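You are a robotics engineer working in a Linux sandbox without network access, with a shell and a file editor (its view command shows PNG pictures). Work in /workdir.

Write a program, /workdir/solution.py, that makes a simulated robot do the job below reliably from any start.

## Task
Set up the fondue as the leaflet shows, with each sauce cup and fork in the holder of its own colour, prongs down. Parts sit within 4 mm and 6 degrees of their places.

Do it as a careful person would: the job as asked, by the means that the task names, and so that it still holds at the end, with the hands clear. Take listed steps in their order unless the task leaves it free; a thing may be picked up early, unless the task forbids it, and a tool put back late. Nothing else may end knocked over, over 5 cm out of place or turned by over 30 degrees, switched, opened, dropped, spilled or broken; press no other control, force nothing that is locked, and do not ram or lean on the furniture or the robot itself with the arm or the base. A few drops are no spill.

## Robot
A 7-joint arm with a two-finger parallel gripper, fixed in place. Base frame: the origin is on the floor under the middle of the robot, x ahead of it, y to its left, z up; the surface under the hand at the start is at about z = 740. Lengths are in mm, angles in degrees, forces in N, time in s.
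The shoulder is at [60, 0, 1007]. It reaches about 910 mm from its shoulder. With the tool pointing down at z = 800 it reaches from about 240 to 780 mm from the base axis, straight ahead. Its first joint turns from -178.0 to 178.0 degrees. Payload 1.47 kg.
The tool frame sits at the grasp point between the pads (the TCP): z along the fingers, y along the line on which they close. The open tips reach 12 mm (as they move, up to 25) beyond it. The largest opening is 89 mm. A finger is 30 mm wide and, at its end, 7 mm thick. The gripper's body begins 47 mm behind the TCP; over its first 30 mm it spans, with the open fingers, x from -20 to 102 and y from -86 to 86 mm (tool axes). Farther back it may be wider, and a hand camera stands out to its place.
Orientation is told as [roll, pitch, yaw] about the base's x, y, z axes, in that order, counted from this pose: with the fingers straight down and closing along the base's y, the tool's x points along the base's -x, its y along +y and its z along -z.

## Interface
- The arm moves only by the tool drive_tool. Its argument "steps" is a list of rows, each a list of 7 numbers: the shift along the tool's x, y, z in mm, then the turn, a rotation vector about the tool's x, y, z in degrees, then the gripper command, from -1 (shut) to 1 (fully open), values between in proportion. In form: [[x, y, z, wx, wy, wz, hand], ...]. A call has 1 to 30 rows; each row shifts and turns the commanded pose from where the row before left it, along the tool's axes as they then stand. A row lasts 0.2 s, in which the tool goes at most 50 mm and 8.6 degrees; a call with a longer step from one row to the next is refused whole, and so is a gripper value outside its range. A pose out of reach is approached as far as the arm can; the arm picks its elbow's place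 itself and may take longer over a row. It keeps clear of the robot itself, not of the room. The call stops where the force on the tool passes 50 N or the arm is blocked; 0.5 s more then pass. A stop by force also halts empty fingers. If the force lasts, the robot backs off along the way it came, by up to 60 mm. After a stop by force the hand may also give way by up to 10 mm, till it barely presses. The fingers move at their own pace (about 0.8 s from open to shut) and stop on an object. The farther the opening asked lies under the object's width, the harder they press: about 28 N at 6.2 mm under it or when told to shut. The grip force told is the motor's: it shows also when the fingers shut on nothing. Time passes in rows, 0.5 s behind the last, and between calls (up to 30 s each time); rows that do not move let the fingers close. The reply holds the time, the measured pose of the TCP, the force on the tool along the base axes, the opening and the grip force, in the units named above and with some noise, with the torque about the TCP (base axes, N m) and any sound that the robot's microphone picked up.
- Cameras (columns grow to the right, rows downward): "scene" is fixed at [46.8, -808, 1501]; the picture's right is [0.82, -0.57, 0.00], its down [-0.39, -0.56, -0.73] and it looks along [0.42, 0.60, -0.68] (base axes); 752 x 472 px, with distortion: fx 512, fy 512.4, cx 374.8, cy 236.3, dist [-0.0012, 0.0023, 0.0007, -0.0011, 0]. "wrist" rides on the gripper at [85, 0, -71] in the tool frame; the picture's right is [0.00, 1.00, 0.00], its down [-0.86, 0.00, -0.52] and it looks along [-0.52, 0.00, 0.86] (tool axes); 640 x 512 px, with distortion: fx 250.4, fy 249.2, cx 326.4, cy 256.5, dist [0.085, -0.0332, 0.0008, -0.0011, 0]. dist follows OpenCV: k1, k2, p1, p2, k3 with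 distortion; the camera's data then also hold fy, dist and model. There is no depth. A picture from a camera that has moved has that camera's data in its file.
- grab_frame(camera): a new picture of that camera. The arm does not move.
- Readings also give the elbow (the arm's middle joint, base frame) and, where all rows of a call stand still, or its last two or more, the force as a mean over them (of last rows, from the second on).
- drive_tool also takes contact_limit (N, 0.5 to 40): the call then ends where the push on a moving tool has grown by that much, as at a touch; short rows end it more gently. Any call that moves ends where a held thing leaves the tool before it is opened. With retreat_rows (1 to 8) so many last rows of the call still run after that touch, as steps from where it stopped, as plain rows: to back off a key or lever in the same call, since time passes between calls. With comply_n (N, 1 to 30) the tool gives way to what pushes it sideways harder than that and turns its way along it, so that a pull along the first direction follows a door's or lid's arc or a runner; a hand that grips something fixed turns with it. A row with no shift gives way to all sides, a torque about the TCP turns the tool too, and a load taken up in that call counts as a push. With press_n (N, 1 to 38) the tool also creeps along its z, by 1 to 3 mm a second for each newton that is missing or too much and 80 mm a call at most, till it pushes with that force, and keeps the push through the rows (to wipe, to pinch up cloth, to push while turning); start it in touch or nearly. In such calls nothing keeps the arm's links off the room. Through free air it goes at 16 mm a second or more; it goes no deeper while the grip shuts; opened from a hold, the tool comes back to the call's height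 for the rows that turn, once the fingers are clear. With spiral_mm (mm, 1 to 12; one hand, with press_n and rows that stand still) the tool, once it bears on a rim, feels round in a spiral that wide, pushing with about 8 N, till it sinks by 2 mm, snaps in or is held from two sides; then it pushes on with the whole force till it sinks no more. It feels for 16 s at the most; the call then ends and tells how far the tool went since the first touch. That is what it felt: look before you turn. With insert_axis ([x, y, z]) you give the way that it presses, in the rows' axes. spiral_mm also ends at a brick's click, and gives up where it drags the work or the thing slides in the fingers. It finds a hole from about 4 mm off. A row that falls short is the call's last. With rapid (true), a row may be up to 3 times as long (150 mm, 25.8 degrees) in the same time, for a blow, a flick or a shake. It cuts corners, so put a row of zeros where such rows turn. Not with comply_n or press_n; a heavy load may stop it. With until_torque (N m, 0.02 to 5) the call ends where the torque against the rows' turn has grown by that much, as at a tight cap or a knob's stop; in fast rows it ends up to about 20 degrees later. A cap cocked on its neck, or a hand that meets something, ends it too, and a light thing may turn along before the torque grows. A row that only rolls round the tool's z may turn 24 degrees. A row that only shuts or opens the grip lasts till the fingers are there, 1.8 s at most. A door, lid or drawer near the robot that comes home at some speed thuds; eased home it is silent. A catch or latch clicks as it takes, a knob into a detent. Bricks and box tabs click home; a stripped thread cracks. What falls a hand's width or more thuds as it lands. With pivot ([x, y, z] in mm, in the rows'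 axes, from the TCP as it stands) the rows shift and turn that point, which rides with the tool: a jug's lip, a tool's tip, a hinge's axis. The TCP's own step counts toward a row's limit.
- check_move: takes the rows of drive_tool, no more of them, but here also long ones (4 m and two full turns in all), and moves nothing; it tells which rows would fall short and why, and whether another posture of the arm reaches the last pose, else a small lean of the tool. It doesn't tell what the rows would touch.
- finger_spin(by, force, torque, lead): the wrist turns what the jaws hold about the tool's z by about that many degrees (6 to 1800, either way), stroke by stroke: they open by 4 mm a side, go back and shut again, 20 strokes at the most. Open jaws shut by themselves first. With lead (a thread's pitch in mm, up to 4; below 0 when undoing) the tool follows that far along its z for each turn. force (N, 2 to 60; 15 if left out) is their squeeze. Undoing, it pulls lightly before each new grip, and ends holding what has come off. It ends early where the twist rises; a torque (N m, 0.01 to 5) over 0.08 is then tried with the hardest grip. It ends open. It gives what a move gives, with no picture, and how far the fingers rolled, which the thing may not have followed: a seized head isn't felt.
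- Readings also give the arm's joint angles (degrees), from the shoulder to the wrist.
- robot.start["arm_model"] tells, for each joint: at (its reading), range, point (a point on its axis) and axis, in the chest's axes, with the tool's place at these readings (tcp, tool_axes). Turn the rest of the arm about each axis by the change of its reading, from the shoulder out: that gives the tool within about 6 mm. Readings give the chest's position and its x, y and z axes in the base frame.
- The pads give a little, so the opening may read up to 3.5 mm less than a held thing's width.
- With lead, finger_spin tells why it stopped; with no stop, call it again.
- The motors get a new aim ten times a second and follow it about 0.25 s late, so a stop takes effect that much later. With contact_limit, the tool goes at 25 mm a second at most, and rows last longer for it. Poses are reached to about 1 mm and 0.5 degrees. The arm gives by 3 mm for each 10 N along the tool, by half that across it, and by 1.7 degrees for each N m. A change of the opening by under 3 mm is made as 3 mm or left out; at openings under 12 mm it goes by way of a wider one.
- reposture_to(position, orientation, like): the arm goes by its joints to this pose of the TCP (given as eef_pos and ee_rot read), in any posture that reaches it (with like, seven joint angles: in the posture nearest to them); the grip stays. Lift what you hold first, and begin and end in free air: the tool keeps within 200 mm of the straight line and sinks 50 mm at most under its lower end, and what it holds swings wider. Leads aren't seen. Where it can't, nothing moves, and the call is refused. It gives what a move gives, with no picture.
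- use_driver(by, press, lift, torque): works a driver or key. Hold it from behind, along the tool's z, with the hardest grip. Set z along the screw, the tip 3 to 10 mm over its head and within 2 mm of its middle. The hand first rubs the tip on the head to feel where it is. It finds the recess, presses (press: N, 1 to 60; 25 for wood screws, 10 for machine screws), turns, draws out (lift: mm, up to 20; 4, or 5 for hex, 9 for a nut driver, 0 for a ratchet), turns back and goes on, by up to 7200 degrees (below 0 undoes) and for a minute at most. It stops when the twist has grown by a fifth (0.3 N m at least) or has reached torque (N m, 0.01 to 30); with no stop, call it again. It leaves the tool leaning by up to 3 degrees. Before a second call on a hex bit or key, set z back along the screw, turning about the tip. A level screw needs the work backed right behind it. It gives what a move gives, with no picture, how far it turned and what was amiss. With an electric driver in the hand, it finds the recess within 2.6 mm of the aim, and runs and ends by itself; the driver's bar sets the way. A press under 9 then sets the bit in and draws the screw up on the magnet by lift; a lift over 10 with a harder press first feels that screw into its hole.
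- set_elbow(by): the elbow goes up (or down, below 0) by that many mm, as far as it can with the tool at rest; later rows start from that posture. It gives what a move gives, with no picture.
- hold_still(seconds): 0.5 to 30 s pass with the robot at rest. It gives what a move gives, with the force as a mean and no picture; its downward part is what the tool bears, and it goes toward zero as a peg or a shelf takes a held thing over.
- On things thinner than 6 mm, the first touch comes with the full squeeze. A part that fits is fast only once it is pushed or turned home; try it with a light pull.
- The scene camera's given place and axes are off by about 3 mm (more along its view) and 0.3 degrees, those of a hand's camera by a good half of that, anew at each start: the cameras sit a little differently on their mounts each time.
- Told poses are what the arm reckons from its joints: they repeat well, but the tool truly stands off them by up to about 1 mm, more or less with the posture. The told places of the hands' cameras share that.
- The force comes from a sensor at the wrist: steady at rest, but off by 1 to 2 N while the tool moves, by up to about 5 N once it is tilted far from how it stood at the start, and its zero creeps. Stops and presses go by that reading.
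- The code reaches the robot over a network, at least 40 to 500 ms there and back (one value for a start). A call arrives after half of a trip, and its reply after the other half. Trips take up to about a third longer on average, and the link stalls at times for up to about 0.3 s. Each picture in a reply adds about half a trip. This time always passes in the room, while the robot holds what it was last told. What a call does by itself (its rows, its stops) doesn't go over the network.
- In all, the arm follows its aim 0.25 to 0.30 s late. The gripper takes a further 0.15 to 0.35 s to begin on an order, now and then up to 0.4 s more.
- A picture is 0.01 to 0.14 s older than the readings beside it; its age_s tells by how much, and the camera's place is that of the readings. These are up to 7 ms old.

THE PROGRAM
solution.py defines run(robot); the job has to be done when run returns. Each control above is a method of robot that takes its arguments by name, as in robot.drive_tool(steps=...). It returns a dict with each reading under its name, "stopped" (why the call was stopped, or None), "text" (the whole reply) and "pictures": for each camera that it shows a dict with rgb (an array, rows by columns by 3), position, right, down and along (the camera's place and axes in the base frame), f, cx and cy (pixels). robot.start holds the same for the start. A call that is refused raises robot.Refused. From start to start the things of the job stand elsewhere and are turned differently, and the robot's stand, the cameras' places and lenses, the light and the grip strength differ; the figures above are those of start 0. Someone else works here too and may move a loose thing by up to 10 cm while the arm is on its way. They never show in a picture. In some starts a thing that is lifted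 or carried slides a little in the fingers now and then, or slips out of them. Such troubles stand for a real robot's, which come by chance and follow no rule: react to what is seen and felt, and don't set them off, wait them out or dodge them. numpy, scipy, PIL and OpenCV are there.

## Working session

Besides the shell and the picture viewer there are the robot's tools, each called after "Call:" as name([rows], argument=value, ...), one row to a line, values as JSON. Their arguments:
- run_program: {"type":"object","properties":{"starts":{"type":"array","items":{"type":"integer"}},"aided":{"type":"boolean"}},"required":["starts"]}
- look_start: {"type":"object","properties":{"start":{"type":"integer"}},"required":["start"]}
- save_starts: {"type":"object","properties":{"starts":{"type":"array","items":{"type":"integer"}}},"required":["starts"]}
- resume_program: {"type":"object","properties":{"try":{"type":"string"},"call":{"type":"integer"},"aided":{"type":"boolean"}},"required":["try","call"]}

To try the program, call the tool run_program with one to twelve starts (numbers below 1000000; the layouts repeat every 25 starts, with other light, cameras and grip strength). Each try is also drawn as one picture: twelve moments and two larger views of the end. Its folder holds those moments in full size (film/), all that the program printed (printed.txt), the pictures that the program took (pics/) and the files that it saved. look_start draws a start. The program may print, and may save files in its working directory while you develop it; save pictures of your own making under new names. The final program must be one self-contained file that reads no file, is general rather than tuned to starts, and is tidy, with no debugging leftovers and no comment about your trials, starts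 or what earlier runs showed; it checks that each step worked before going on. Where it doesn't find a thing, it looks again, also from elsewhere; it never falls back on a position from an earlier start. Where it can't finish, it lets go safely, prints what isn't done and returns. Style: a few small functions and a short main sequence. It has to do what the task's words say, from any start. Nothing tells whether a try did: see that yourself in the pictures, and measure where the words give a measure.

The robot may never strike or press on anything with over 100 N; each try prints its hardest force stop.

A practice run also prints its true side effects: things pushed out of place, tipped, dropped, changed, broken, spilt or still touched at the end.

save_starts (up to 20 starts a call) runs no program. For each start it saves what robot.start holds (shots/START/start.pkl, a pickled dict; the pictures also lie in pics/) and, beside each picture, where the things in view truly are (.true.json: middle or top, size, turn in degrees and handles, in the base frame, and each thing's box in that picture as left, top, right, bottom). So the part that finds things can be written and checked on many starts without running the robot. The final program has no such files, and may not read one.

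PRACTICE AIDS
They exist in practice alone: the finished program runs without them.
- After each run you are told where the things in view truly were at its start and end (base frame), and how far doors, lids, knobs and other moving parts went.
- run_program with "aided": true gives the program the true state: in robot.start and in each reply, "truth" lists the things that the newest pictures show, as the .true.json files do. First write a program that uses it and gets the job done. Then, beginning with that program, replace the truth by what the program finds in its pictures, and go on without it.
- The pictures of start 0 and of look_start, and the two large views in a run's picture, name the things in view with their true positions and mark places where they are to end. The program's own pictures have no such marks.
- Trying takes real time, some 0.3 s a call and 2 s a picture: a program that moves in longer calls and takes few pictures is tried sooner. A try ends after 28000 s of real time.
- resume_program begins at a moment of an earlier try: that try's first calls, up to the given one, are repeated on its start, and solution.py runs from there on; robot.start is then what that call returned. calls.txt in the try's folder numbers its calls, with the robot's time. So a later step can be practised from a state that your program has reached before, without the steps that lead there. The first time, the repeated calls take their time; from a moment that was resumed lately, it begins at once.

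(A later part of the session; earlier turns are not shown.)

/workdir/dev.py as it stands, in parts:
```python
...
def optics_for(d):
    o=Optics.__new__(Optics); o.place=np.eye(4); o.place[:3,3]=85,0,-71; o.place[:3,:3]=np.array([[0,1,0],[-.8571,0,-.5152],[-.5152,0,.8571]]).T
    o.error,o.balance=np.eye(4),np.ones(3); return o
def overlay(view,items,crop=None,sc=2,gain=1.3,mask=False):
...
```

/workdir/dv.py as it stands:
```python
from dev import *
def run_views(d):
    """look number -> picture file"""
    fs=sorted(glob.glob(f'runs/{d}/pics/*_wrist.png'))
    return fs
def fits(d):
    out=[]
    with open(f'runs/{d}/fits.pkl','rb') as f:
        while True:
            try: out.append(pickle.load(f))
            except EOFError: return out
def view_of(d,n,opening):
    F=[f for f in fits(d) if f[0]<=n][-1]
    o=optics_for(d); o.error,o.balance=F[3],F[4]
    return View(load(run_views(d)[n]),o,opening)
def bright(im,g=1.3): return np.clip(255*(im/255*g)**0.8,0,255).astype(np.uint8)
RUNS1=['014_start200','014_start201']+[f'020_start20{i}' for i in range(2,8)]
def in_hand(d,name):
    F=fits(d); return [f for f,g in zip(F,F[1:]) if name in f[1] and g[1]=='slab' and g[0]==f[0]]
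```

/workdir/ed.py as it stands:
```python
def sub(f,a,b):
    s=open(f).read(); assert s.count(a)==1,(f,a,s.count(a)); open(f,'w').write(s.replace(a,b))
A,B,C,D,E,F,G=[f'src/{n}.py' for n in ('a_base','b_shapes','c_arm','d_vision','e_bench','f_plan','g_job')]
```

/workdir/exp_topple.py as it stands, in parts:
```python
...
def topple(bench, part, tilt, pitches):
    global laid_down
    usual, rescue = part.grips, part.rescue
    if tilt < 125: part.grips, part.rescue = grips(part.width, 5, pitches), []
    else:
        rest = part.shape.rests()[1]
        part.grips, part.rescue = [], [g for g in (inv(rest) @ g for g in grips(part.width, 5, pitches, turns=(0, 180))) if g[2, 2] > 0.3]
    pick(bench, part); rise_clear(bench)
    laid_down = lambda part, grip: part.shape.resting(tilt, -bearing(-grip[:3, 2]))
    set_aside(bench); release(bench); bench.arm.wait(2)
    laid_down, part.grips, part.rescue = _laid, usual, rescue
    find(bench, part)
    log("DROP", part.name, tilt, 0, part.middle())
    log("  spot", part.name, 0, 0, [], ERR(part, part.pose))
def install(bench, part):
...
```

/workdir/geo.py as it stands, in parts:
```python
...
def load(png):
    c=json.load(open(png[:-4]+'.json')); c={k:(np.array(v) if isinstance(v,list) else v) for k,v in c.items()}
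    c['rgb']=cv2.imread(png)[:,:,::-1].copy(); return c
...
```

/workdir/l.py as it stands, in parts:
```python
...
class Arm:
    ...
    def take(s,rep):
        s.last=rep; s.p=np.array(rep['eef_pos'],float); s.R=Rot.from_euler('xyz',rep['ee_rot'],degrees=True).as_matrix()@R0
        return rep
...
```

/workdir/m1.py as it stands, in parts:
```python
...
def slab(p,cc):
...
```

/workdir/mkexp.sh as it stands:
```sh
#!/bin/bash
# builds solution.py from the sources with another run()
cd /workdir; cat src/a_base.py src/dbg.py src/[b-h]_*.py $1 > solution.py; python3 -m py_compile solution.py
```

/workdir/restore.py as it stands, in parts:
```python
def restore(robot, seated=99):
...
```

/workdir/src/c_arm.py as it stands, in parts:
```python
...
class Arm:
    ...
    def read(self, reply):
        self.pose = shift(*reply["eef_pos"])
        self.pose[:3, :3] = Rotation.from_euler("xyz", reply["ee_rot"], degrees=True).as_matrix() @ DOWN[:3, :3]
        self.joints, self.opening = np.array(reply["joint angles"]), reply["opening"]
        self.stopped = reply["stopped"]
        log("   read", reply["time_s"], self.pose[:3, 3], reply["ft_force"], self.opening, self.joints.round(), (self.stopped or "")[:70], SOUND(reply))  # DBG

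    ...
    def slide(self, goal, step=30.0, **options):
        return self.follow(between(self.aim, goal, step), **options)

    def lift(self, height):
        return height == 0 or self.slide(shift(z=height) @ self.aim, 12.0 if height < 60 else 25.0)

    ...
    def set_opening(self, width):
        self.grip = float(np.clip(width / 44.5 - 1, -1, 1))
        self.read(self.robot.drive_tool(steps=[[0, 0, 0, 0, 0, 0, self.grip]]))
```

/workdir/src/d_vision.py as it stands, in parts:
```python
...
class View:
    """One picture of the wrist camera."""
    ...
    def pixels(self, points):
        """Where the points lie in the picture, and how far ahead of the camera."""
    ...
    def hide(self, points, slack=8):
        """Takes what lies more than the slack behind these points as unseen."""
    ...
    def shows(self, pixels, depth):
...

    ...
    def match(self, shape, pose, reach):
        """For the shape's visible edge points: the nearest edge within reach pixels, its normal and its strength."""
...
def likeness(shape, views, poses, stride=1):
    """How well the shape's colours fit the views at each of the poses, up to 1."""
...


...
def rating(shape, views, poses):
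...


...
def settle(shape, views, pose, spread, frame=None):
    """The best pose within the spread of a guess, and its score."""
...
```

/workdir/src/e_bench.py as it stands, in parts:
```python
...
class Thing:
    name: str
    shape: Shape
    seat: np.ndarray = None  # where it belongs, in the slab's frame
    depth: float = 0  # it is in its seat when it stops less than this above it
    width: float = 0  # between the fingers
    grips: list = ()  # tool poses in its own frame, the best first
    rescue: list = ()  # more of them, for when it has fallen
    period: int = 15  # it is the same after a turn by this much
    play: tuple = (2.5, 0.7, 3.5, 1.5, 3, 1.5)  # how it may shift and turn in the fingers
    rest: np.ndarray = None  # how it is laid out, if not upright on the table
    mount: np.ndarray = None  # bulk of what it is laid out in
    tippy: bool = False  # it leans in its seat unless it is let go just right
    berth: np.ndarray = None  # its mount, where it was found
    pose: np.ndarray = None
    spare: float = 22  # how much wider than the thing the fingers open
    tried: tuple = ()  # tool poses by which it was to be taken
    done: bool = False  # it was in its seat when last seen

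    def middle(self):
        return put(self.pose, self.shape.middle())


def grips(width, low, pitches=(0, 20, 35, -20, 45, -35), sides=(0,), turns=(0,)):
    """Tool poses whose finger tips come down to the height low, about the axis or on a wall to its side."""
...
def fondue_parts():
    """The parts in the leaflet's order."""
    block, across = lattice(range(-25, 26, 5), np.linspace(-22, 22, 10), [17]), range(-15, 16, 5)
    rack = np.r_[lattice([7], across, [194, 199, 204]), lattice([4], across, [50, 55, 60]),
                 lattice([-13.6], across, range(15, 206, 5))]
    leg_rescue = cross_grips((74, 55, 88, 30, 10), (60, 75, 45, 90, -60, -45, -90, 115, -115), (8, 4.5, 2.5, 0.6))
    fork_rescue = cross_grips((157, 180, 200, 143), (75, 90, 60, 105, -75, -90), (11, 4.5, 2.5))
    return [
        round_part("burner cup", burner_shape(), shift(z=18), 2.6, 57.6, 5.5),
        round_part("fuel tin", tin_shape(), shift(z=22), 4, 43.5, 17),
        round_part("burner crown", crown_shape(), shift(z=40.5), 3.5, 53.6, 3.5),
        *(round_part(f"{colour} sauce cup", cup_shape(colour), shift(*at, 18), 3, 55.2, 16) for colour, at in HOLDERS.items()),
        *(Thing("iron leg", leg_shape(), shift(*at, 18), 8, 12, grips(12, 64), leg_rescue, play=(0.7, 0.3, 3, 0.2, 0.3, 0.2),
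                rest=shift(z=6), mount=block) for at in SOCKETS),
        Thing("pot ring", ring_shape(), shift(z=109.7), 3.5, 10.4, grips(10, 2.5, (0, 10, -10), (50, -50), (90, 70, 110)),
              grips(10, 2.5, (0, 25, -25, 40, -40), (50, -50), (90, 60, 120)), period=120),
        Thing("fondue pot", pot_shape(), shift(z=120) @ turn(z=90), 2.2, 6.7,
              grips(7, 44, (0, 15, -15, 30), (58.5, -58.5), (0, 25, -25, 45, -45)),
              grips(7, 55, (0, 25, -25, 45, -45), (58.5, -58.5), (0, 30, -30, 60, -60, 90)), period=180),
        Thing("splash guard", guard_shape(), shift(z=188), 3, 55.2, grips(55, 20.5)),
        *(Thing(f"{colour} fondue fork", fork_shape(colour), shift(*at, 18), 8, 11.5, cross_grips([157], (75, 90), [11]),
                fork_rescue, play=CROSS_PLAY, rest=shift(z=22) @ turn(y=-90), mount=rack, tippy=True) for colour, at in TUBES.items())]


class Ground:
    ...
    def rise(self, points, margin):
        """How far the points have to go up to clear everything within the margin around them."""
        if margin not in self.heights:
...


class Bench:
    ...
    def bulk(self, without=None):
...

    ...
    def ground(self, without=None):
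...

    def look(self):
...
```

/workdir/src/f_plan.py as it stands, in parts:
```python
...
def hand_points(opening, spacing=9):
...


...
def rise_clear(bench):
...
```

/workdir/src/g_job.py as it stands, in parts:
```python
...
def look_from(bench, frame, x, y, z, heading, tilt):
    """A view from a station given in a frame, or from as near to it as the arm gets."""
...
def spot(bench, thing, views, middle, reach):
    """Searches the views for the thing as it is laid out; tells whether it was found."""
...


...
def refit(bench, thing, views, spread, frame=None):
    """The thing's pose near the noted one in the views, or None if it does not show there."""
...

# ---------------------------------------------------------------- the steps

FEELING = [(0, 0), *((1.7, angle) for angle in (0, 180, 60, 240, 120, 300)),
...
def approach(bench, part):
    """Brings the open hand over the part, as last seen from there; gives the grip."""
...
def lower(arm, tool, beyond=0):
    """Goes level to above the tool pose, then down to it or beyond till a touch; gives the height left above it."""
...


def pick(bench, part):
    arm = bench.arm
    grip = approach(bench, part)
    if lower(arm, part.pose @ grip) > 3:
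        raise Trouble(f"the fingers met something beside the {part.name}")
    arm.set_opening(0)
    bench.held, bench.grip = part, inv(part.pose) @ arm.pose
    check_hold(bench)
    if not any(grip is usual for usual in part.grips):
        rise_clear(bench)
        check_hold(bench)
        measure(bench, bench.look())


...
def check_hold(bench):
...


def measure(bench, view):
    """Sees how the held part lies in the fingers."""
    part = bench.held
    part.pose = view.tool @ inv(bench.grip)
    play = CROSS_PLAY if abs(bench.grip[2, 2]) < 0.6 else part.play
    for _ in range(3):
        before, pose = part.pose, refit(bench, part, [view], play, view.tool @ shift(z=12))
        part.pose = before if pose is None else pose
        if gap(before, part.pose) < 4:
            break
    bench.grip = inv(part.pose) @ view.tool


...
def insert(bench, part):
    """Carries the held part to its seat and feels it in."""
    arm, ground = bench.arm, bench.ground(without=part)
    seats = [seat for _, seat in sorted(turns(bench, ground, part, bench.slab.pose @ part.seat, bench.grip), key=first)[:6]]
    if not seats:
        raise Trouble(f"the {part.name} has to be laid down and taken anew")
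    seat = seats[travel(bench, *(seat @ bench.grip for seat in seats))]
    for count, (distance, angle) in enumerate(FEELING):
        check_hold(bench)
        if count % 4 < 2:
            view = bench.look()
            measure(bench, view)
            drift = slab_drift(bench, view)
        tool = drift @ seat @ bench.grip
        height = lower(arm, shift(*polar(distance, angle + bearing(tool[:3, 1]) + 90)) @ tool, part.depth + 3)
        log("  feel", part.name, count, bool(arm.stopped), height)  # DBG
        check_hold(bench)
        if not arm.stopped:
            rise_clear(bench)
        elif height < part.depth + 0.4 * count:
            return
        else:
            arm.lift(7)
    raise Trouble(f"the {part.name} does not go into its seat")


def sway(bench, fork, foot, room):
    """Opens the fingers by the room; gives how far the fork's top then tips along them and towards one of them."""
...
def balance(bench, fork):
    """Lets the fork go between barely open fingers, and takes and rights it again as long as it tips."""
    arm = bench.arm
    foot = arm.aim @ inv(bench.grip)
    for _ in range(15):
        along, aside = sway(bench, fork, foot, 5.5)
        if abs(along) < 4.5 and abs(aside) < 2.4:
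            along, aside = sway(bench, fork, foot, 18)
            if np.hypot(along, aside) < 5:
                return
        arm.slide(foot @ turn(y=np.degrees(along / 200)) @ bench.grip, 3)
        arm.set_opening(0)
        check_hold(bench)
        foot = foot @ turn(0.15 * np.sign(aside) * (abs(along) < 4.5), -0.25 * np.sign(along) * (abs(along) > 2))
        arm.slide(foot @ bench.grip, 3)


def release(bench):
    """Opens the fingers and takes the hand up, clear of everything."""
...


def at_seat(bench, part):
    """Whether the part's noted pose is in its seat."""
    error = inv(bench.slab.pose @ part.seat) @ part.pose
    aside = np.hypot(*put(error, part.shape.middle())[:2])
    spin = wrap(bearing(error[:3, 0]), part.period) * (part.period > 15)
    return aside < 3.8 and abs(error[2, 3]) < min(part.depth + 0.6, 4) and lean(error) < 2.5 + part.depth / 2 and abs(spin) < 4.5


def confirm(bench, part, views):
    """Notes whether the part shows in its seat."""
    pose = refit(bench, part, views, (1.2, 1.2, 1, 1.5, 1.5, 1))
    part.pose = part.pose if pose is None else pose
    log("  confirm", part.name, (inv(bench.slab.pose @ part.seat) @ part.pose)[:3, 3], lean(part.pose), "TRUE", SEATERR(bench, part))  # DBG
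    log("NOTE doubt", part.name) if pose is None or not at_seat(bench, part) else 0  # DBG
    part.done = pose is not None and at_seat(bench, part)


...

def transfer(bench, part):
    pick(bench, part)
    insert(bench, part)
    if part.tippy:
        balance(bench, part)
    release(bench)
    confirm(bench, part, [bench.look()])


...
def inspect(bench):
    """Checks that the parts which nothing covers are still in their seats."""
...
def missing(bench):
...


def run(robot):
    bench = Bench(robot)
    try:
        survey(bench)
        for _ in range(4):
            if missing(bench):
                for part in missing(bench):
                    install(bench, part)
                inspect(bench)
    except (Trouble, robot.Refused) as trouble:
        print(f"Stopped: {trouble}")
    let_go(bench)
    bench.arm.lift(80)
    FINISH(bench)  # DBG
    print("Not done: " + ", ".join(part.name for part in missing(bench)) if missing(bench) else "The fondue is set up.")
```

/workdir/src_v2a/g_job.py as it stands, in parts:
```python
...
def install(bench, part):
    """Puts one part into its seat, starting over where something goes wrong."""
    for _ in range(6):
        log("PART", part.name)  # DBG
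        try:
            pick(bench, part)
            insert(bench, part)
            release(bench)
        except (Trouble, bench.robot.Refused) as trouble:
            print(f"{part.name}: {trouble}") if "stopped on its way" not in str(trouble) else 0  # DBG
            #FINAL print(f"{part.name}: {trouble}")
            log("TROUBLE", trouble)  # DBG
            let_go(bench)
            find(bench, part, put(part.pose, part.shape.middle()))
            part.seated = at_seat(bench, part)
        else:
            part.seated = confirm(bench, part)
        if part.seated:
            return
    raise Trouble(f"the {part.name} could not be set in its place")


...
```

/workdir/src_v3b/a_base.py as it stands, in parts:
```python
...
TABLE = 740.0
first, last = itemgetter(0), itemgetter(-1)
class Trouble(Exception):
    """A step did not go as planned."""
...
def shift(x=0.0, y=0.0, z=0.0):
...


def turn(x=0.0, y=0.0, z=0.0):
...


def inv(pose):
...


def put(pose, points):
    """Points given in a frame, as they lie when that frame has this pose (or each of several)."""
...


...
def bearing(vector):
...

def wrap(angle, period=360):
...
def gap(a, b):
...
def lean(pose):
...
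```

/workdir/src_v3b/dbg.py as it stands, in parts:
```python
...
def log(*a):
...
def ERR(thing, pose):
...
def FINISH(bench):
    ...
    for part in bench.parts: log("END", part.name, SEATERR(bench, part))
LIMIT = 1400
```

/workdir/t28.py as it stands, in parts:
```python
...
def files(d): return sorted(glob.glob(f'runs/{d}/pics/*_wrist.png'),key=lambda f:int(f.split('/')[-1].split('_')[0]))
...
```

```bash
cd /workdir && python3 - <<'EOF'
import re
for d in ('051_start463','051_start454','051_start464','045_start431','045_start423','040_start232'):
    o=[];last=None
    for l in open(f'runs/{d}/log.txt'):
        if l.startswith('PART') and o: o.append('|'+l.split()[1][:3])
        m=re.match(r"  stand (\S+) .*\('fon', (\S+), (\S+), (\d+)\)",l)
        if m and (m[2],m[3])!=last: last=m[2],m[3]; o.append(f'{float(m[1]):.0f}:{float(m[2]):.0f},{float(m[3]):.0f}')
    print(d,' '.join(o))
    for l in open(f'runs/{d}/log.txt'):
        if re.match(r'  confirm (iron|pot|fondue|splash)|END (iron|pot|fondue pot|spl)',l): print('    ',re.sub(r'confirm (.*?) \[.*TRUE',r'\1',l.strip())[:52],end=';')
    print()
EOF
```

```text
051_start463 443:480,-50 464:480,-51 |blu 518:479,-51 |yel 598:479,-52 644:478,-52 |red 722:478,-53 |gre |ins
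     iron leg [ 0.3 -0.4 -0.5] tilt 0 yaw -41;     iron leg [ 0.3  0.1 -0.5] tilt 0 yaw -24;     iron leg [-0.7 -0.3 -0.5] tilt 0 yaw -99;     pot ring [0.5 0.2 0.3] tilt 0 yaw 149;     fondue pot [ 0.3 -0.8 -0. ] tilt 0 yaw -91;     splash guard [ 0.3 -1.8  1. ] tilt 0 yaw -105;     splash guard [-1.7 -2.8  1. ] tilt 0 yaw -104;     END iron leg [-0.7 -2.4  0.5] tilt 2 yaw -41;     END iron leg [-0.7 -1.9  0.5] tilt 3 yaw -24;     END iron leg [-0.7 -2.3  0.5] tilt 2 yaw -99;     END pot ring [-0.6 -2.7  0.3] tilt 0 yaw 150;     END fondue pot [-1.7 -3.8 -0. ] tilt 0 yaw -91;     END splash guard [-1.7 -2.8  1. ] tilt 0 yaw -104;
051_start454 780:371,380 |blu 833:370,380 863:370,379 |yel 927:369,379 |red 987:369,378 |gre |ins
     iron leg [-1.9  0.2 -0.5] tilt 0 yaw -23;     iron leg [-0.6 -0.5 -0.5] tilt 0 yaw -12;     iron leg [-0.8 -0.5 -0.5] tilt 0 yaw -79;     pot ring [-0.   0.5  0.3] tilt 0 yaw 30;     fondue pot [-0.1  0.4 -0. ] tilt 0 yaw 89;     splash guard [-0.1  0.4  1. ] tilt 0 yaw 58;     splash guard [-2.1 -1.6  1. ] tilt 0 yaw 58;     END iron leg [-2.9 -1.8  0.5] tilt 3 yaw -29;     END iron leg [-2.6 -2.5  0.5] tilt 3 yaw -11;     END iron leg [-1.8 -1.5  0.5] tilt 2 yaw -78;     END pot ring [-3.  -2.5  0.3] tilt 0 yaw 30;     END fondue pot [-2.1 -1.6 -0. ] tilt 0 yaw 90;     END splash guard [-2.1 -1.6  1. ] tilt 0 yaw 58;
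051_start464 425:487,-42 |blu 490:487,-43 512:486,-43 |yel |red |gre 685:486,-44 |ins
     iron leg [-0.  -0.3 -0.5] tilt 0 yaw -15;     iron leg [ 0.5 -0.8 -0.5] tilt 0 yaw -20;     iron leg [ 0.3 -1.3 -0.5] tilt 0 yaw -64;     pot ring [ 0.5 -0.1  0.3] tilt 0 yaw -90;     fondue pot [ 1.  -0.4 -0. ] tilt 0 yaw -90;     splash guard [ 2.  -0.4  1. ] tilt 0 yaw -68;     splash guard [ 1.  -1.4  1. ] tilt 0 yaw -68;     END iron leg [-0.  -2.3  0.5] tilt 1 yaw -16;     END iron leg [-0.5 -1.8  0.5] tilt 1 yaw -20;     END iron leg [-0.7 -2.3  0.5] tilt 1 yaw -64;     END pot ring [-0.5 -2.1  0.3] tilt 0 yaw -90;     END fondue pot [-0.  -2.4 -0. ] tilt 0 yaw -90;     END splash guard [ 1.  -1.4  1. ] tilt 0 yaw -68;
045_start431 406:500,-96 426:498,-96 |blu |yel |red |gre |ins
     iron leg [-0.7 -0.9  0.5] tilt 0 yaw -16;     iron leg [ 0.2 -1.4 -0.5] tilt 0 yaw -13;     iron leg [ 0.2 -1.   0.5] tilt 0 yaw -81;     pot ring [-0.  -1.1  0.3] tilt 0 yaw 30;     fondue pot [ 0.2 -0.8 -0. ] tilt 0 yaw -93;     splash guard [-0.8  0.2 -0. ] tilt 0 yaw -162;     splash guard [-0.8  0.2 -0. ] tilt 0 yaw -162;     END iron leg [-0.7 -0.9  0.5] tilt 1 yaw -16;     END iron leg [-0.8 -0.4 -0.5] tilt 0 yaw -12;     END iron leg [-0.8 -1.  -0.5] tilt 0 yaw -82;     END pot ring [-0.9 -1.  -0.7] tilt 0 yaw 31;     END fondue pot [-1.8 -0.8 -1. ] tilt 0 yaw -93;     END splash guard [-0.8  0.2 -0. ] tilt 0 yaw -162;
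045_start423 528:439,-84 |spl |blu 656:439,-83 |yel |red |gre 816:439,-82 |ins
     iron leg [-0.1  0.1 -0.5] tilt 0 yaw -37;     iron leg [-0.5 -0.2 -0.5] tilt 0 yaw -51;     iron leg [ 0.2  0.3 -0.5] tilt 0 yaw -69;     pot ring [-0.6  0.2  0.3] tilt 0 yaw -90;     fondue pot [-0.1  0.4 -0. ] tilt 0 yaw -90;     splash guard [ 0.9 -0.6  1. ] tilt 0 yaw -90;     splash guard [-0.1  1.4 -0. ] tilt 0 yaw -91;     END iron leg [-0.1  1.1 -0.5] tilt 0 yaw -39;     END iron leg [0.5 1.8 0.5] tilt 3 yaw -54;     END iron leg [-0.8  2.3  0.5] tilt 3 yaw -69;     END pot ring [ 0.4  2.4 -0.7] tilt 0 yaw -91;     END fondue pot [-0.1  2.4 -1. ] tilt 0 yaw -91;     END splash guard [-0.1  1.4 -0. ] tilt 0 yaw -91;
040_start232 402:485,-137 424:485,-138 |blu |yel |red 549:484,-139 |gre |gre
     iron leg [-0.5  0.  -0.5] tilt 0 yaw -38;     iron leg [-0.9 -0.1 -0.5] tilt 0 yaw -22;     iron leg [-0.6  0.1 -0.5] tilt 0 yaw -84;     pot ring [-0.7  0.2  0.3] tilt 0 yaw 150;     fondue pot [ 0.3 -0.4  0. ] tilt 0 yaw -90;     splash guard [ 0.3 -1.4  1. ] tilt 0 yaw -138;     END iron leg [-0.5 -1.  -0.5] tilt 0 yaw -37;     END iron leg [-1.9 -1.1  0.5] tilt 2 yaw -22;     END iron leg [-0.6 -1.9  0.5] tilt 2 yaw -83;     END pot ring [-0.8 -1.7  0.3] tilt 0 yaw 151;     END fondue pot [-0.7 -2.4  0. ] tilt 0 yaw -89;     END splash guard [-0.7 -1.4  1. ] tilt 0 yaw -137;
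```

```bash
cd /workdir && cat > feels.py <<'EOF'
import sys,re,collections,numpy as np
ok=collections.defaultdict(list); no=collections.defaultdict(list); bad=collections.defaultdict(list)
for d in sys.argv[1:]:
    try: L=open(d+'/log.txt').read().split('\n')
    except: continue
    H=[]
    for l in L:
        if l.startswith('PART'): H=[]
        m=re.match(r'  feel (.*) (\d+) (\w+) (\S+)',l)
        if m: H.append(float(m[4])); k=m[1].split()[-2] if 'cup' in m[1] else m[1].split()[-1]
        m=re.match(r'  confirm .*TRUE \[(.*)\] tilt (\d+)',l)
        if m and H:
            good=abs(float(m[1].split()[2]))<1.6 and (int(m[2])<2 or k in('fork','leg'))
            (ok if good else bad)[k].append(H[-1]); no[k]+=H[:-1]; H=[]
for k in ok: print(k,'seated',len(ok[k]),np.percentile(ok[k],[0,10,50,90,97,100]).round(1),'| passed over',np.round(sorted(no[k])[:9],1),len(no[k]),'| badly',np.round(sorted(bad[k])[:6],1))
EOF
python3 feels.py runs/03* runs/04[0-5]* runs/051*; d=runs/051_start459;  grep -E "^PART|ring" $d/log.txt | awk '/PART pot ring/{p=1} p' | cut -c1-170 | head -22
```

```text
fork seated 74 [-0.7 -0.3  0.4  1.1  1.4  2.5] | passed over [68.9 69.2 69.4 71.2] 4 | badly [1.3 5.8]
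burner seated 38 [-1.2 -0.6  0.1  0.6  0.8  2.3] | passed over [-6.  -5.9 -5.8 -5.8 -5.7 -5.6 -5.4 -5.3 -5. ] 11 | badly [-4.1  0.6  1.6  2.4  2.5]
tin seated 39 [-1.2 -0.3  0.4  1.   1.2  1.2] | passed over [] 0 | badly [4.]
crown seated 39 [0.1 0.3 0.7 1.2 1.5 2.2] | passed over [5.6] 1 | badly [2.4]
sauce seated 150 [-0.7 -0.1  0.5  2.1  2.5  2.8] | passed over [3.  3.1 3.1 3.2 3.2 3.2 3.3 3.5 3.6] 20 | badly [2.4 2.6 2.8 2.9 3.  3.3]
leg seated 107 [-2.6 -0.9 -0.1  1.   1.8  6.9] | passed over [10.4 10.5 18.5 18.7 18.9 19.1 19.2 19.3 19.5] 39 | badly [0.6]
ring seated 34 [-0.9 -0.7 -0.   0.3  0.6  0.6] | passed over [4.] 1 | badly []
pot seated 33 [-1.4 -1.  -0.4  0.3  0.5  0.5] | passed over [] 0 | badly []
guard seated 29 [0.1 0.4 0.8 1.6 2.  2.8] | passed over [3.8 3.9 3.9 4.  4.  4.  4.  4.2 4.3] 44 | badly [3.6 3.7 3.8 3.9 4.2 5.2]
PART pot ring
  plan pot ring 0.17 [0]
  refit pot ring 0.42 moved [-0.6  0.  -0.1] [ 0.  0. -0.] err [ 0.4  1.1 -0.1] tilt 0.0/0
  refit pot ring 0.18 moved [ 0.1  0.9 -0.1] [-0.3  0.1 -1.2] err [ 0.5  0.1 -0.1] tilt 0.2/0
  feel pot ring 0 True 0.11
  refit pot ring 0.14 moved [ 1.4  0.4 -0. ] [ 0.6 -0.1  5.7] err [0.5 0.7 0.7] tilt 0.5/0
  confirm pot ring [1.3 0.  0. ] 0.54 TRUE [ 0.7 -0.7 -0.7] tilt 0 yaw -90
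NOTE doubt pot ring
PART pot ring
  spot pot ring 3 170 [0.07, 0.07, 0.11, 0.08, 0.13, 0.0, 0.17] err [-0.3  0.1  0.8] tilt 0.1/0
  spot pot ring 3 80 [0.06, 0.07, 0.12, 0.07, 0.11, 0.23, 0.21] err [-0.1  0.   0.6] tilt 0.8/0
  spot pot ring 7 800 [0.17, 0.14, 0.2, 0.19, 0.21, 0.26, 0.18] err [-0.1  0.1  0.4] tilt 0.7/0
  spot pot ring 3 80 [0.06, 0.06, 0.11, 0.09, 0.11, 0.0, 0.17] err [-0.4  0.2  1. ] tilt 0.4/0
  spot pot ring 13 800 [0.15, 0.15, 0.18, 0.2, 0.24, 0.2, 0.19] err [311.7 -60.5 -43.3] tilt 90.0/0
  spot pot ring 3 80 [0.14, 0.14, 0.21, 0.25, 0.24, 0.19, 0.3] err [1.2 1.3 1.3] tilt 0.7/0
  plan pot ring 0.12 [0]
  refit pot ring 0.1 moved [-1.9 -0.7 -1.9] [ 0.1 -0.  -4.7] err [-0.7  0.6 -0.5] tilt 0.7/0
  plan pot ring 0.51 [1]
  refit pot ring 0.13 moved [-0.2  0.2  0.6] [0.  0.  0.1] err [-0.9  0.8  0.1] tilt 0.7/0
  refit pot ring 0.21 moved [ 0.4 -1.   0.6] [-0.2 -0.4  0.5] err [0.  0.7 0.6] tilt 0.4/1
  feel pot ring 0 True -0.1
  refit pot ring 0.14 moved [ 0.5 -0.3 -1.2] [0.1 0.  0. ] err [-0.3  0.5  0.1] tilt 0.4/0
```

```bash
cd /workdir && grep -H -E "^END (.* cup|fuel|burner|pot|fondue pot|spl).* tilt [1-9] " runs/0[345]*/log.txt | cut -c6-100; echo; grep -H -E "^  confirm (.* cup|fuel|burner).* tilt [2-9] " runs/0[345]*/log.txt | cut -c6-150; echo; grep -E "feel|refit (slab|burner cup)|confirm" runs/051_start464/log.txt | head -10 | cut -c1-150;  grep -E "feel.*cup|refit (slab|.* cup)|confirm.*cup" runs/051_start452/log.txt | sed -n 4,40p | cut -c1-150 | grep -B4 -A4 "feel.* 1 True" | head -24
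```

```text
043_start425/log.txt:END burner cup [6.2 2.8 4.2] tilt 9 yaw -138

042_start423/log.txt:  confirm green sauce cup [ 0.1 -0.1  2.7] 2.6 TRUE [0.1 0.6 1. ] tilt 4 yaw -11
043_start425/log.txt:  confirm burner cup [ 4.4  4.1 -3.4] 1.24 TRUE [6.2 2.8 4.2] tilt 9 yaw -138
043_start437/log.txt:  confirm burner cup [ 0.3 -0.4  0.5] 1.33 TRUE [0.5 0.2 1.2] tilt 3 yaw -103
043_start437/log.txt:  confirm red sauce cup [ 1.2 -0.4  2.5] 2.69 TRUE [ 0.  -0.1  1. ] tilt 3 yaw -27
045_start436/log.txt:  confirm burner cup [0.9 0.3 0.9] 2.2 TRUE [0.8 1.  2.2] tilt 4 yaw 67
045_start436/log.txt:  confirm fuel tin [ 2.  -0.5  2.7] 2.91 TRUE [0.8 0.  1.8] tilt 4 yaw -129
045_start436/log.txt:  confirm yellow sauce cup [ 1.5 -1.2  1.9] 2.78 TRUE [ 0.5 -1.   1. ] tilt 3 yaw 16
051_start452/log.txt:  confirm blue sauce cup [ 1.3 -0.1  1.9] 3.05 TRUE [0.2 0.4 1. ] tilt 3 yaw 107
051_start459/log.txt:  confirm red sauce cup [ 1.3 -0.6  1.9] 2.36 TRUE [ 0.6 -1.4  1. ] tilt 3 yaw -150
051_start463/log.txt:  confirm burner cup [1.2 0.2 1.6] 3.17 TRUE [ 1.3 -0.8  2.2] tilt 4 yaw -106
051_start464/log.txt:  confirm burner cup [-0.3  0.2  1.8] 1.44 TRUE [-0.  -0.4  2.2] tilt 3 yaw -71
051_start464/log.txt:  confirm green sauce cup [1.  0.1 2.1] 2.54 TRUE [ 0.1 -0.4  1. ] tilt 3 yaw -41

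  refit burner cup 0.54 moved [-0.3 -0.   0.1] [ 0.  0. -0.] err [-1.1  1.  -0.1] tilt 0.0/0
  refit burner cup 0.17 moved [-0.2 -1.3 -0.1] [-0.3 -0.5  0.1] err [-0.2  0.4  0.2] tilt 0.4/0
  refit slab 0.26 moved [-0.4 -0.3  0.1] [0.  0.  0.1] err [-0.3  1.1  0.1] tilt 0.0/0
  feel burner cup 0 True 3.52
  refit burner cup 0.23 moved [ 0.3  0.1 -0.5] [ 0.3 -4.5  1.6] err [-0.4  0.8 -0.5] tilt 4.4/5
  refit slab 0.26 moved [-0.1 -0.2  0.1] [0.  0.  0.1] err [-0.1  1.2  0.1] tilt 0.0/0
  feel burner cup 1 True 3.55
  feel burner cup 2 True 2.35
  refit burner cup 0.17 moved [ 0.7  1.  -0.6] [0.9 0.8 0.1] err [-0.2  0.4 -0.4] tilt 1.4/3
  confirm burner cup [-0.3  0.2  1.8] 1.44 TRUE [-0.  -0.4  2.2] tilt 3 yaw -71
  refit slab 0.08 moved [ 0.1 -0.1  0.1] [0. 0. 0.] err [ 0.8 -0.4  0.1] tilt 0.0/0
  feel yellow sauce cup 0 True 3.13
  refit yellow sauce cup 0.27 moved [ 0.6 -0.2  0.2] [-0.2 -0.8 -0. ] err [ 1.3 -0.5  0.5] tilt 0.9/1
  refit slab 0.04 moved [0.  0.1 0.3] [0.  0.  0.1] err [ 0.8 -0.2  0.3] tilt 0.0/0
  feel yellow sauce cup 1 True 4.84
  feel yellow sauce cup 2 True 1.04
  refit yellow sauce cup 0.35 moved [ 0.6 -0.2 -0.4] [-0.1  0.  -0.2] err [0.3 0.1 0.7] tilt 0.1/0
  confirm yellow sauce cup [-0.4  0.3  0.7] 0.08 TRUE [-0.7  0.1  0. ] tilt 0 yaw -19
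  refit blue sauce cup 0.3 moved [0.3 0.8 0.9] [ 0.  0. -0.] err [1.3 0.4 0.9] tilt 0.0/0
--
  refit slab 0.12 moved [ 0.  -0.1  0.3] [ 0.  0. -0.] err [ 0.7 -0.4  0.3] tilt 0.0/0
  feel red sauce cup 0 True 3.24
  refit red sauce cup 0.31 moved [0.8 0.2 0.5] [ 0.1 -0.6 -0. ] err [ 1.  -0.1  1. ] tilt 0.7/0
  refit slab 0.07 moved [-0.  -0.3  0.5] [ 0.  0. -0.] err [ 0.7 -0.6  0.5] tilt 0.0/0
  feel red sauce cup 1 True 5.03
  feel red sauce cup 2 True 1.03
  refit red sauce cup 0.4 moved [ 0.5 -0.2 -0.4] [0.  0.  0.3] err [0.2 0.6 0.6] tilt 0.2/0
  confirm red sauce cup [-0.6 -0.3  0.6] 0.22 TRUE [-0.8 -0.8  0. ] tilt 0 yaw 106
  refit green sauce cup 0.32 moved [0.2 0.4 0.6] [0. 0. 0.] err [0.8 0.3 0.6] tilt 0.0/0
```

```bash
cd /workdir && cat > t29.py <<'EOF'
from dv import *
from t28 import files
parts={p.name:p for p in fondue_parts()}; p=parts['iron leg']; ims=[]
for d in ('051_start452','051_start459','051_start463','051_start454','045_start425'):
    F=fits(d); fs=files(d)
    f=[f for f,g in zip(F,F[1:]) if g[1]=='slab' and g[0]==f[0] and f[1]=='iron leg'][0]
    o=optics_for(d); o.error,o.balance=f[3],f[4]; v=View(load(fs[f[0]]),o,12)
    ims.append(overlay(v,[(p.shape,f[2])],(put(f[2],[0,0,70]),130),2)[:,160:360])
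for n in (241,248):
    v=View(load(f'runs/052_start452/pics/{n}_wrist.png'),o,12)
    ims.append(overlay(v,[],(put(v.tool,[0,0,17]),130),2)[:,160:360])
cv2.imwrite('v/a.png',np.hstack(ims))
EOF
python3 t29.py
```

```text
(no output)
```

View /workdir/v/a.png

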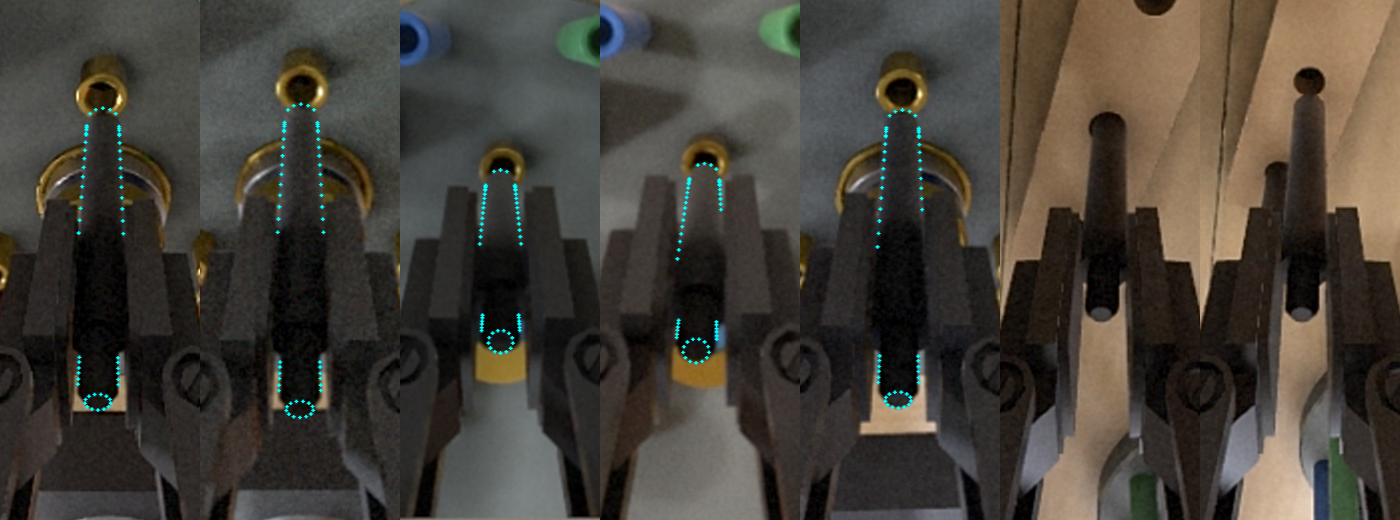

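```bash
cd /workdir && cat > t30.py <<'EOF'
from dv import *
parts={p.name:p for p in fondue_parts()}; p=parts['iron leg']
F=fits('051_start452'); f=[f for f in F if f[0]==49][0]
o=optics_for(''); o.error,o.balance=f[3],f[4]
for n in (241,244,248):
    v=View(load(f'runs/052_start452/pics/{n}_wrist.png'),o,11.5)
    noted=shift(*(v.tool[:3,3]-[664.9,-267.3,834.7]))@f[2]
    drops=np.arange(0,32.,2)
    print(rating(p.shape,[v],np.array([shift(z=-x)@noted for x in drops])))
    print([ (x,round(float(settle(p.shape,[v],shift(z=-x)@noted,np.array(p.play),v.tool@shift(z=12))[1]),2)) for x in (0,7,14,21,28)])
EOF
OMP_NUM_THREADS=1 python3 t30.py
```

```text
[0.45 0.5  0.5  0.52 0.51 0.49 0.49 0.47 0.5  0.49 0.53 0.51 0.46 0.43 0.41 0.38]
[(0, 0.21), (7, 0.18), (14, 0.3), (21, 0.3), (28, 0.29)]
[0.45 0.46 0.46 0.5  0.49 0.51 0.52 0.53 0.57 0.57 0.65 0.63 0.59 0.57 0.54 0.53]
[(0, 0.2), (7, 0.23), (14, 0.38), (21, 0.38), (28, 0.38)]
[0.4  0.42 0.45 0.46 0.48 0.49 0.49 0.5  0.53 0.53 0.61 0.59 0.54 0.51 0.49 0.49]
[(0, 0.18), (7, 0.19), (14, 0.37), (21, 0.35), (28, 0.35)]
```

```bash
cd /workdir && cat > sways.py <<'EOF'
import sys,re,numpy as np
rows=[];cyc=[]
for d in sys.argv[1:]:
    try: L=open(d+'/log.txt').read().split('\n')
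    except: continue
    S=[];last={}
    for l in L:
        if l.startswith('PART'): S=[]
        if l.startswith('  sway'): S.append(list(map(float,l.split()[1:])))
        m=re.match(r'  confirm (\w+) fondue fork \[(.*?)\] (\S+) TRUE( \[(.*)\] tilt (\d+))?',l)
        if m and S:
            cyc.append(sum(s[2]<6 for s in S))
            if m[4]: last[m[1]]=[*S[-1][:2],np.hypot(*map(float,m[5].split()[:2])),int(m[6])]
            S=[]
        m=re.match(r'END (\w+) fondue fork \[(.*)\] tilt (\d+)',l)
        if m and m[1] in last: rows.append(last[m[1]]+[np.hypot(*map(float,m[2].split()[:2])),int(m[3])])
R=np.array(rows); s=np.hypot(R[:,0],R[:,1])
for a,b in ((0,1),(1,2),(2,3),(3,4),(4,5),(5,99)):
    k=(s>=a)&(s<b); print(a,b,k.sum(),'end',np.sort(R[k,4]).round(1)[-9:])
print('cycles',np.bincount(cyc))
EOF
python3 sways.py runs/03[5-9]* runs/04[0-5]* runs/051*
```

```text
Traceback (most recent call last):
  File "/workdir/sways.py", line 9, in <module>
    if l.startswith('  sway'): S.append(list(map(float,l.split()[1:])))
                                        ~~~~^^^^^^^^^^^^^^^^^^^^^^^^^^
ValueError: could not convert string to float: '['
```

```bash
cd /workdir && python3 sways.py runs/04[0-5]* runs/051*
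```

```text
Traceback (most recent call last):
  File "/workdir/sways.py", line 9, in <module>
    if l.startswith('  sway'): S.append(list(map(float,l.split()[1:])))
                                        ~~~~^^^^^^^^^^^^^^^^^^^^^^^^^^
ValueError: could not convert string to float: '[-0.1'
```

```bash
cd /workdir && sed -i "s/S.append(list(map(float,l.split()\[1:\])))/S.append(list(map(float,re.findall(r'-?[\\\\d.]+',l)))+[5.5])/" sways.py && python3 sways.py runs/04[0-5]* runs/051*
```

```text
0 1 13 end [0.7 0.8 1.1 1.1 1.6 2.6 3.5 6.3 7.7]
1 2 10 end [0.5 0.9 1.1 1.1 1.3 1.6 1.7 1.7 2.6]
2 3 10 end [1.1 1.2 1.3 1.5 1.5 1.6 2.4 3.8 4.1]
3 4 6 end [0.6 0.8 0.9 1.9 3.3 3.6]
4 5 4 end [2.  2.8 2.9 3.8]
5 99 0 end []
cycles [ 0 39 15 14 10  5  4  3  2  0  2  1  2  0  0  1]
```

```bash
cd /workdir && cp -r src src_v4a && python3 - <<'EOF'
from ed import *
# 1 lift straight, measure slides
sub(G,'''def pick(bench, part):
    arm = bench.arm
    grip = approach(bench, part)
    if lower(arm, part.pose @ grip) > 3:
        raise Trouble(f"the fingers met something beside the {part.name}")
    arm.set_opening(0)
    bench.held, bench.grip = part, inv(part.pose) @ arm.pose
    check_hold(bench)
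    if not any(grip is usual for usual in part.grips):
        rise_clear(bench)
        check_hold(bench)
        measure(bench, bench.look())
''','''def take(bench, part):
    grip = approach(bench, part)
    if lower(bench.arm, part.pose @ grip) > 3:
        raise Trouble(f"the fingers met something beside the {part.name}")
    bench.arm.set_opening(0)
    bench.held, bench.grip = part, inv(part.pose) @ bench.arm.pose
    check_hold(bench)


def draw_out(bench):
    """Lifts the held part straight up till the fingers would be clear of it had it stayed behind, and sees that it came along."""
    arm = bench.arm
    arm.lift(bench.ground().rise(put(arm.aim, hand_points(arm.opening)), 10) + 6)
    rise_clear(bench)
    check_hold(bench)
    measure(bench, bench.look())
''')
sub(G,'''    """Sees how the held part lies in the fingers."""
    part = bench.held
    part.pose = view.tool @ inv(bench.grip)
''','''    """Sees how the held part lies in the fingers, in which it may have slid down."""
    part, slides = bench.held, np.array([0, *range(5, 31)])
    poses = np.array([shift(z=-slide) for slide in slides]) @ view.tool @ inv(bench.grip)
    view.hide(bench.bulk(without=part))
    part.pose = poses[np.argmax(rating(part.shape, [view], poses) - 0.06 * (slides > 0))]
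    log("NOTE slid", part.name, (poses[0] - part.pose)[2, 3], ERR(part, part.pose)) if (poses[0] - part.pose)[2, 3] else 0  # DBG
''')
# 2 look ahead
sub(G,'''# ---------------------------------------------------------------- the steps
''','''def look_ahead(bench, part):
    """Looks down on the way between the slab and the part, and notes where loose things have been moved to."""
    middle = 0.75 * part.middle() + 0.25 * bench.slab.middle()
    view = look_from(bench, shift(*middle[:2], TABLE) @ turn(z=bearing(middle)), 20, 0, 350, 180, 20)
    for thing in [*missing(bench), *bench.others[1:]]:
        if thing.pose is not None and thing.mount is None and gap(thing.pose, bench.slab.pose) > 160:
            view.hide(bench.bulk(without=thing))
            shown = view.shows(*view.pixels(put(thing.pose, thing.shape.coats[0][1]))).mean()
            log("  ahead", thing.name, shown, likeness(thing.shape, [view], thing.pose), ERR(thing, thing.pose))  # DBG
            if shown > 0.5 and likeness(thing.shape, [view], thing.pose) < 0.25:
                spot(bench, thing, [view], thing.middle(), 130)


# ---------------------------------------------------------------- the steps
''')
# 3 depths
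sub(E,'shift(z=18), 2.6, 57.6','shift(z=18), 1.6, 57.6')
sub(E,'shift(z=22), 4, 43.5','shift(z=22), 2.4, 43.5')
sub(E,'shift(z=40.5), 3.5, 53.6','shift(z=40.5), 2.5, 53.6')
sub(E,'shift(*at, 18), 3, 55.2','shift(*at, 18), 1.8, 55.2')
sub(E,'shift(z=109.7), 3.5, 10.4','shift(z=109.7), 2.5, 10.4')
sub(E,'turn(z=90), 2.2, 6.7','turn(z=90), 1.8, 6.7')
sub(E,'shift(z=188), 3, 55.2','shift(z=188.7), 1.8, 55.2')
sub(G,'part.depth + 3)','part.depth + 4)')
sub(G,'part.depth + 0.4 * count','part.depth + 0.1 * count')
# 4 at_seat
sub(G,'''def at_seat(bench, part):
    """Whether the part's noted pose is in its seat."""
    error = inv(bench.slab.pose @ part.seat) @ part.pose
    aside = np.hypot(*put(error, part.shape.middle())[:2])
    spin = wrap(bearing(error[:3, 0]), part.period) * (part.period > 15)
    return aside < 3.8 and abs(error[2, 3]) < min(part.depth + 0.6, 4) and lean(error) < 2.5 + part.depth / 2 and abs(spin) < 4.5
''','''def at_seat(bench, part, play=None):
    """Whether the part's noted pose is in its seat, with its middle off by less than the play."""
    error = inv(bench.slab.pose @ part.seat) @ part.pose
    aside = np.hypot(*put(error, part.shape.middle())[:2])
    spin = wrap(bearing(error[:3, 0]), 180) * (part.period == 180)
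    level = abs(error[2, 3]) < 2.4 + part.depth / 4 and lean(error) < (2.6 if part.tippy else 4.5)
    return level and abs(spin) < 4.5 and aside < (play or part.tolerance)
''')
sub(E,'''    berth: np.ndarray = None''','''    tolerance: float = 3.8  # how far its middle may show off its place
    berth: np.ndarray = None''')
sub(E,'''shift(z=188.7), 1.8, 55.2, grips(55, 20.5))''','''shift(z=188.7), 1.8, 55.2, grips(55, 20.5), tolerance=2.6)''')
sub(G,'''    pose = refit(bench, part, views, (1.2, 1.2, 1, 1.5, 1.5, 1))
''','''    pose = refit(bench, part, views, (2.2, 2.2, 1, 2.2, 2.2, 1) if part.tippy else (1.2, 1.2, 1, 1.5, 1.5, 1))
''')
# 5 centring
sub(G,'''def transfer(bench, part):
    pick(bench, part)
    insert(bench, part)
    if part.tippy:
        balance(bench, part)
    release(bench)
''','''def centre(bench, part):
    """The stand sways in its sockets: presses lightly on it by the held part, and brings it upright."""
    arm = bench.arm
    aside = (bench.slab.pose @ part.seat - part.pose)[:2, 3]
    log("NOTE centre", aside)  # DBG
    arm.slide(shift(z=-4) @ arm.aim, 1, contact_limit=2)
    arm.slide(shift(*aside) @ arm.aim, 1)


def transfer(bench, part):
    look_ahead(bench, part)
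    take(bench, part)
    if part.name == "splash guard" and at_seat(bench, part, 7):
        centre(bench, part)
    else:
        draw_out(bench)
        insert(bench, part)
    if part.tippy:
        balance(bench, part)
    release(bench)
''')
# 6 forks
sub(G,'''    for _ in range(15):
        along, aside = sway(bench, fork, foot, 5.5)
        if abs(along) < 4.5 and abs(aside) < 2.4:
            along, aside = sway(bench, fork, foot, 18)
            if np.hypot(along, aside) < 5:''','''    for _ in range(20):
        along, aside = sway(bench, fork, foot, 5.5)
        if abs(along) < 3.5 and abs(aside) < 2.4:
            along, aside = sway(bench, fork, foot, 18)
            if np.hypot(along, aside) < 3.7:''')
sub(G,'(abs(along) < 4.5), -0.25','(abs(along) < 3.5), -0.25')
sub(G,'''        for _ in range(4):
            if missing''','''        for _ in range(6):
            if missing''')
EOF
sed -i 's/^LIMIT = 1400/LIMIT = 2400/' src/dbg.py; sed -i 's/pick(bench, part); rise_clear(bench)/take(bench, part); draw_out(bench)/' exp_topple.py; ./build.sh; grep -n -E " 72[0-9]\.[0-9] s" runs/051_start450/calls.txt | head; grep -n -A3 "^PART splash" runs/051_start450/log.txt | sed -n 6,10p | cut -c1-120;  grep -n -B3 "^PART inspect" runs/051_start450/log.txt | cut -c1-120
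```

```text
1504 solution.py
358:358 726.0 s drive_tool
359:359 726.2 s grab_frame
886:PART splash guard
887-  predict [  2. -16. -11. 132.  13.  60. -80.]
888-  route 27 top 1010.57 [ 466.9  -21.3 1010. ] [467.4  -2.6 247.6  -0.   15. ]
889-   read 726.0 [ 467.1  -21.2 1009.6] [0.0, 0.7, 0.0] 29.3 [  3. -17. -12. 129.  12.  64. -79.]  
--
841-  stand 698.1 ('fon', 502.0, -45.0, 0) ('spl', 503.0, -45.0, 0) ('blu', 627.0, -16.0, 0) ('yel', 480.0, -167.0, 0)
842-  refit green fondue fork 0.29 moved [-2.9 -1.3 -0.8] [-0.4  1.1 -0.2] 
843-  confirm green fondue fork [-3.4 -1.3 -1. ] 1.39 TRUE 
844:PART inspect
```

```bash
cd /workdir && export OMP_NUM_THREADS=1 && grep -n -E " 69[78]\.[0-9] s" runs/051_start450/calls.txt; python3 mkrestore.py 051_start450 && cat > exp_end.txt <<'EOF'

def run(robot):
    bench = restore(robot); bench.arm.grip = bench.arm.opening / 44.5 - 1
    for p in bench.parts: p.tried = (np.eye(4),)
    inspect(bench)
    for _ in range(5):
        if missing(bench):
            for part in missing(bench):
                install(bench, part)
            inspect(bench)
    FINISH(bench)
EOF
cat restore.py exp_end.txt > exp_a.py; ./mkexp.sh exp_a.py
```

```text
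347:347 698.1 s drive_tool
348:348 698.3 s grab_frame
```

Call:
resume_program(try="051_start450", call=347, aided=true)

```text
start 450: the program crashed; ended at 1372 s after 335 calls; force stops 0; side effects: none; picture: runs/053_start450/film.png
truly, at the start (base frame, mm): soapstone fondue slab middle [506.0, -45.0, 784.0], turned -91.0 degrees; burner cup middle [651.0, 153.0, 749.0], turned 85.0 degrees; fuel tin middle [689.0, 240.0, 756.0], turned -118.0 degrees; burner crown middle [605.0, 240.0, 748.0], turned 52.0 degrees; iron leg middle [671.0, -278.0, 798.0], turned -91.0 degrees; iron leg middle [671.0, -328.0, 798.0], turned -91.0 degrees; iron leg middle [670.0, -378.0, 798.0], turned -91.0 degrees; pot ring middle [315.0, 415.0, 748.0], turned 12.0 degrees; fondue pot middle [414.0, 222.0, 777.0], turned 9.0 degrees; splash guard middle [633.0, 452.0, 756.0], turned -34.0 degrees; green sauce cup middle [366.0, -238.0, 758.0], turned -87.0 degrees; red sauce cup middle [336.0, -362.0, 758.0], turned 55.0 degrees; blue sauce cup middle [487.0, -566.0, 758.0], turned 166.0 degrees; yellow sauce cup middle [382.0, -539.0, 758.0], turned 25.0 degrees; blue fondue fork middle [447.0, -367.0, 762.0], turned 1.0 degrees; yellow fondue fork middle [489.0, -366.0, 762.0], turned 1.0 degrees
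truly, at the end (base frame, mm): soapstone fondue slab middle [506.0, -45.0, 784.0], turned -91.0 degrees; burner cup middle [507.0, -44.0, 767.0], turned 39.0 degrees; burner crown middle [507.0, -45.0, 789.0], turned 28.0 degrees; iron leg middle [471.0, -100.0, 811.0], turned -86.0 degrees; iron leg middle [473.0, 12.0, 811.0], turned -39.0 degrees; pot ring middle [499.0, -35.0, 858.0], turned 29.0 degrees; fondue pot middle [502.0, -45.0, 897.0], turned -92.0 degrees; splash guard middle [503.0, -45.0, 945.0], turned -77.0 degrees; red sauce cup middle [431.0, 36.0, 776.0], turned 94.0 degrees; blue sauce cup middle [587.0, 32.0, 776.0], turned -159.0 degrees; yellow sauce cup middle [427.0, -121.0, 776.0], turned 65.0 degrees; blue fondue fork middle [627.0, -16.0, 868.0], turned -79.0 degrees; yellow fondue fork middle [480.0, -167.0, 868.0], turned 74.0 degrees; red fondue fork middle [487.0, 80.0, 868.0], turned -46.0 degrees; green fondue fork middle [628.0, -81.0, 868.0], turned 72.0 degrees; leaflet middle [860.0, -38.0, 873.0], turned -93.0 degrees
Traceback (most recent call last):
  File "solution.py", line 1527, in run
    install(bench, part)
    ~~~~~~~^^^^^^^^^^^^^
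  File "solution.py", line 1474, in install
    raise Trouble(f"the {part.name} could not be seated")
<run_path>.Trouble: the splash guard could not be seated
```

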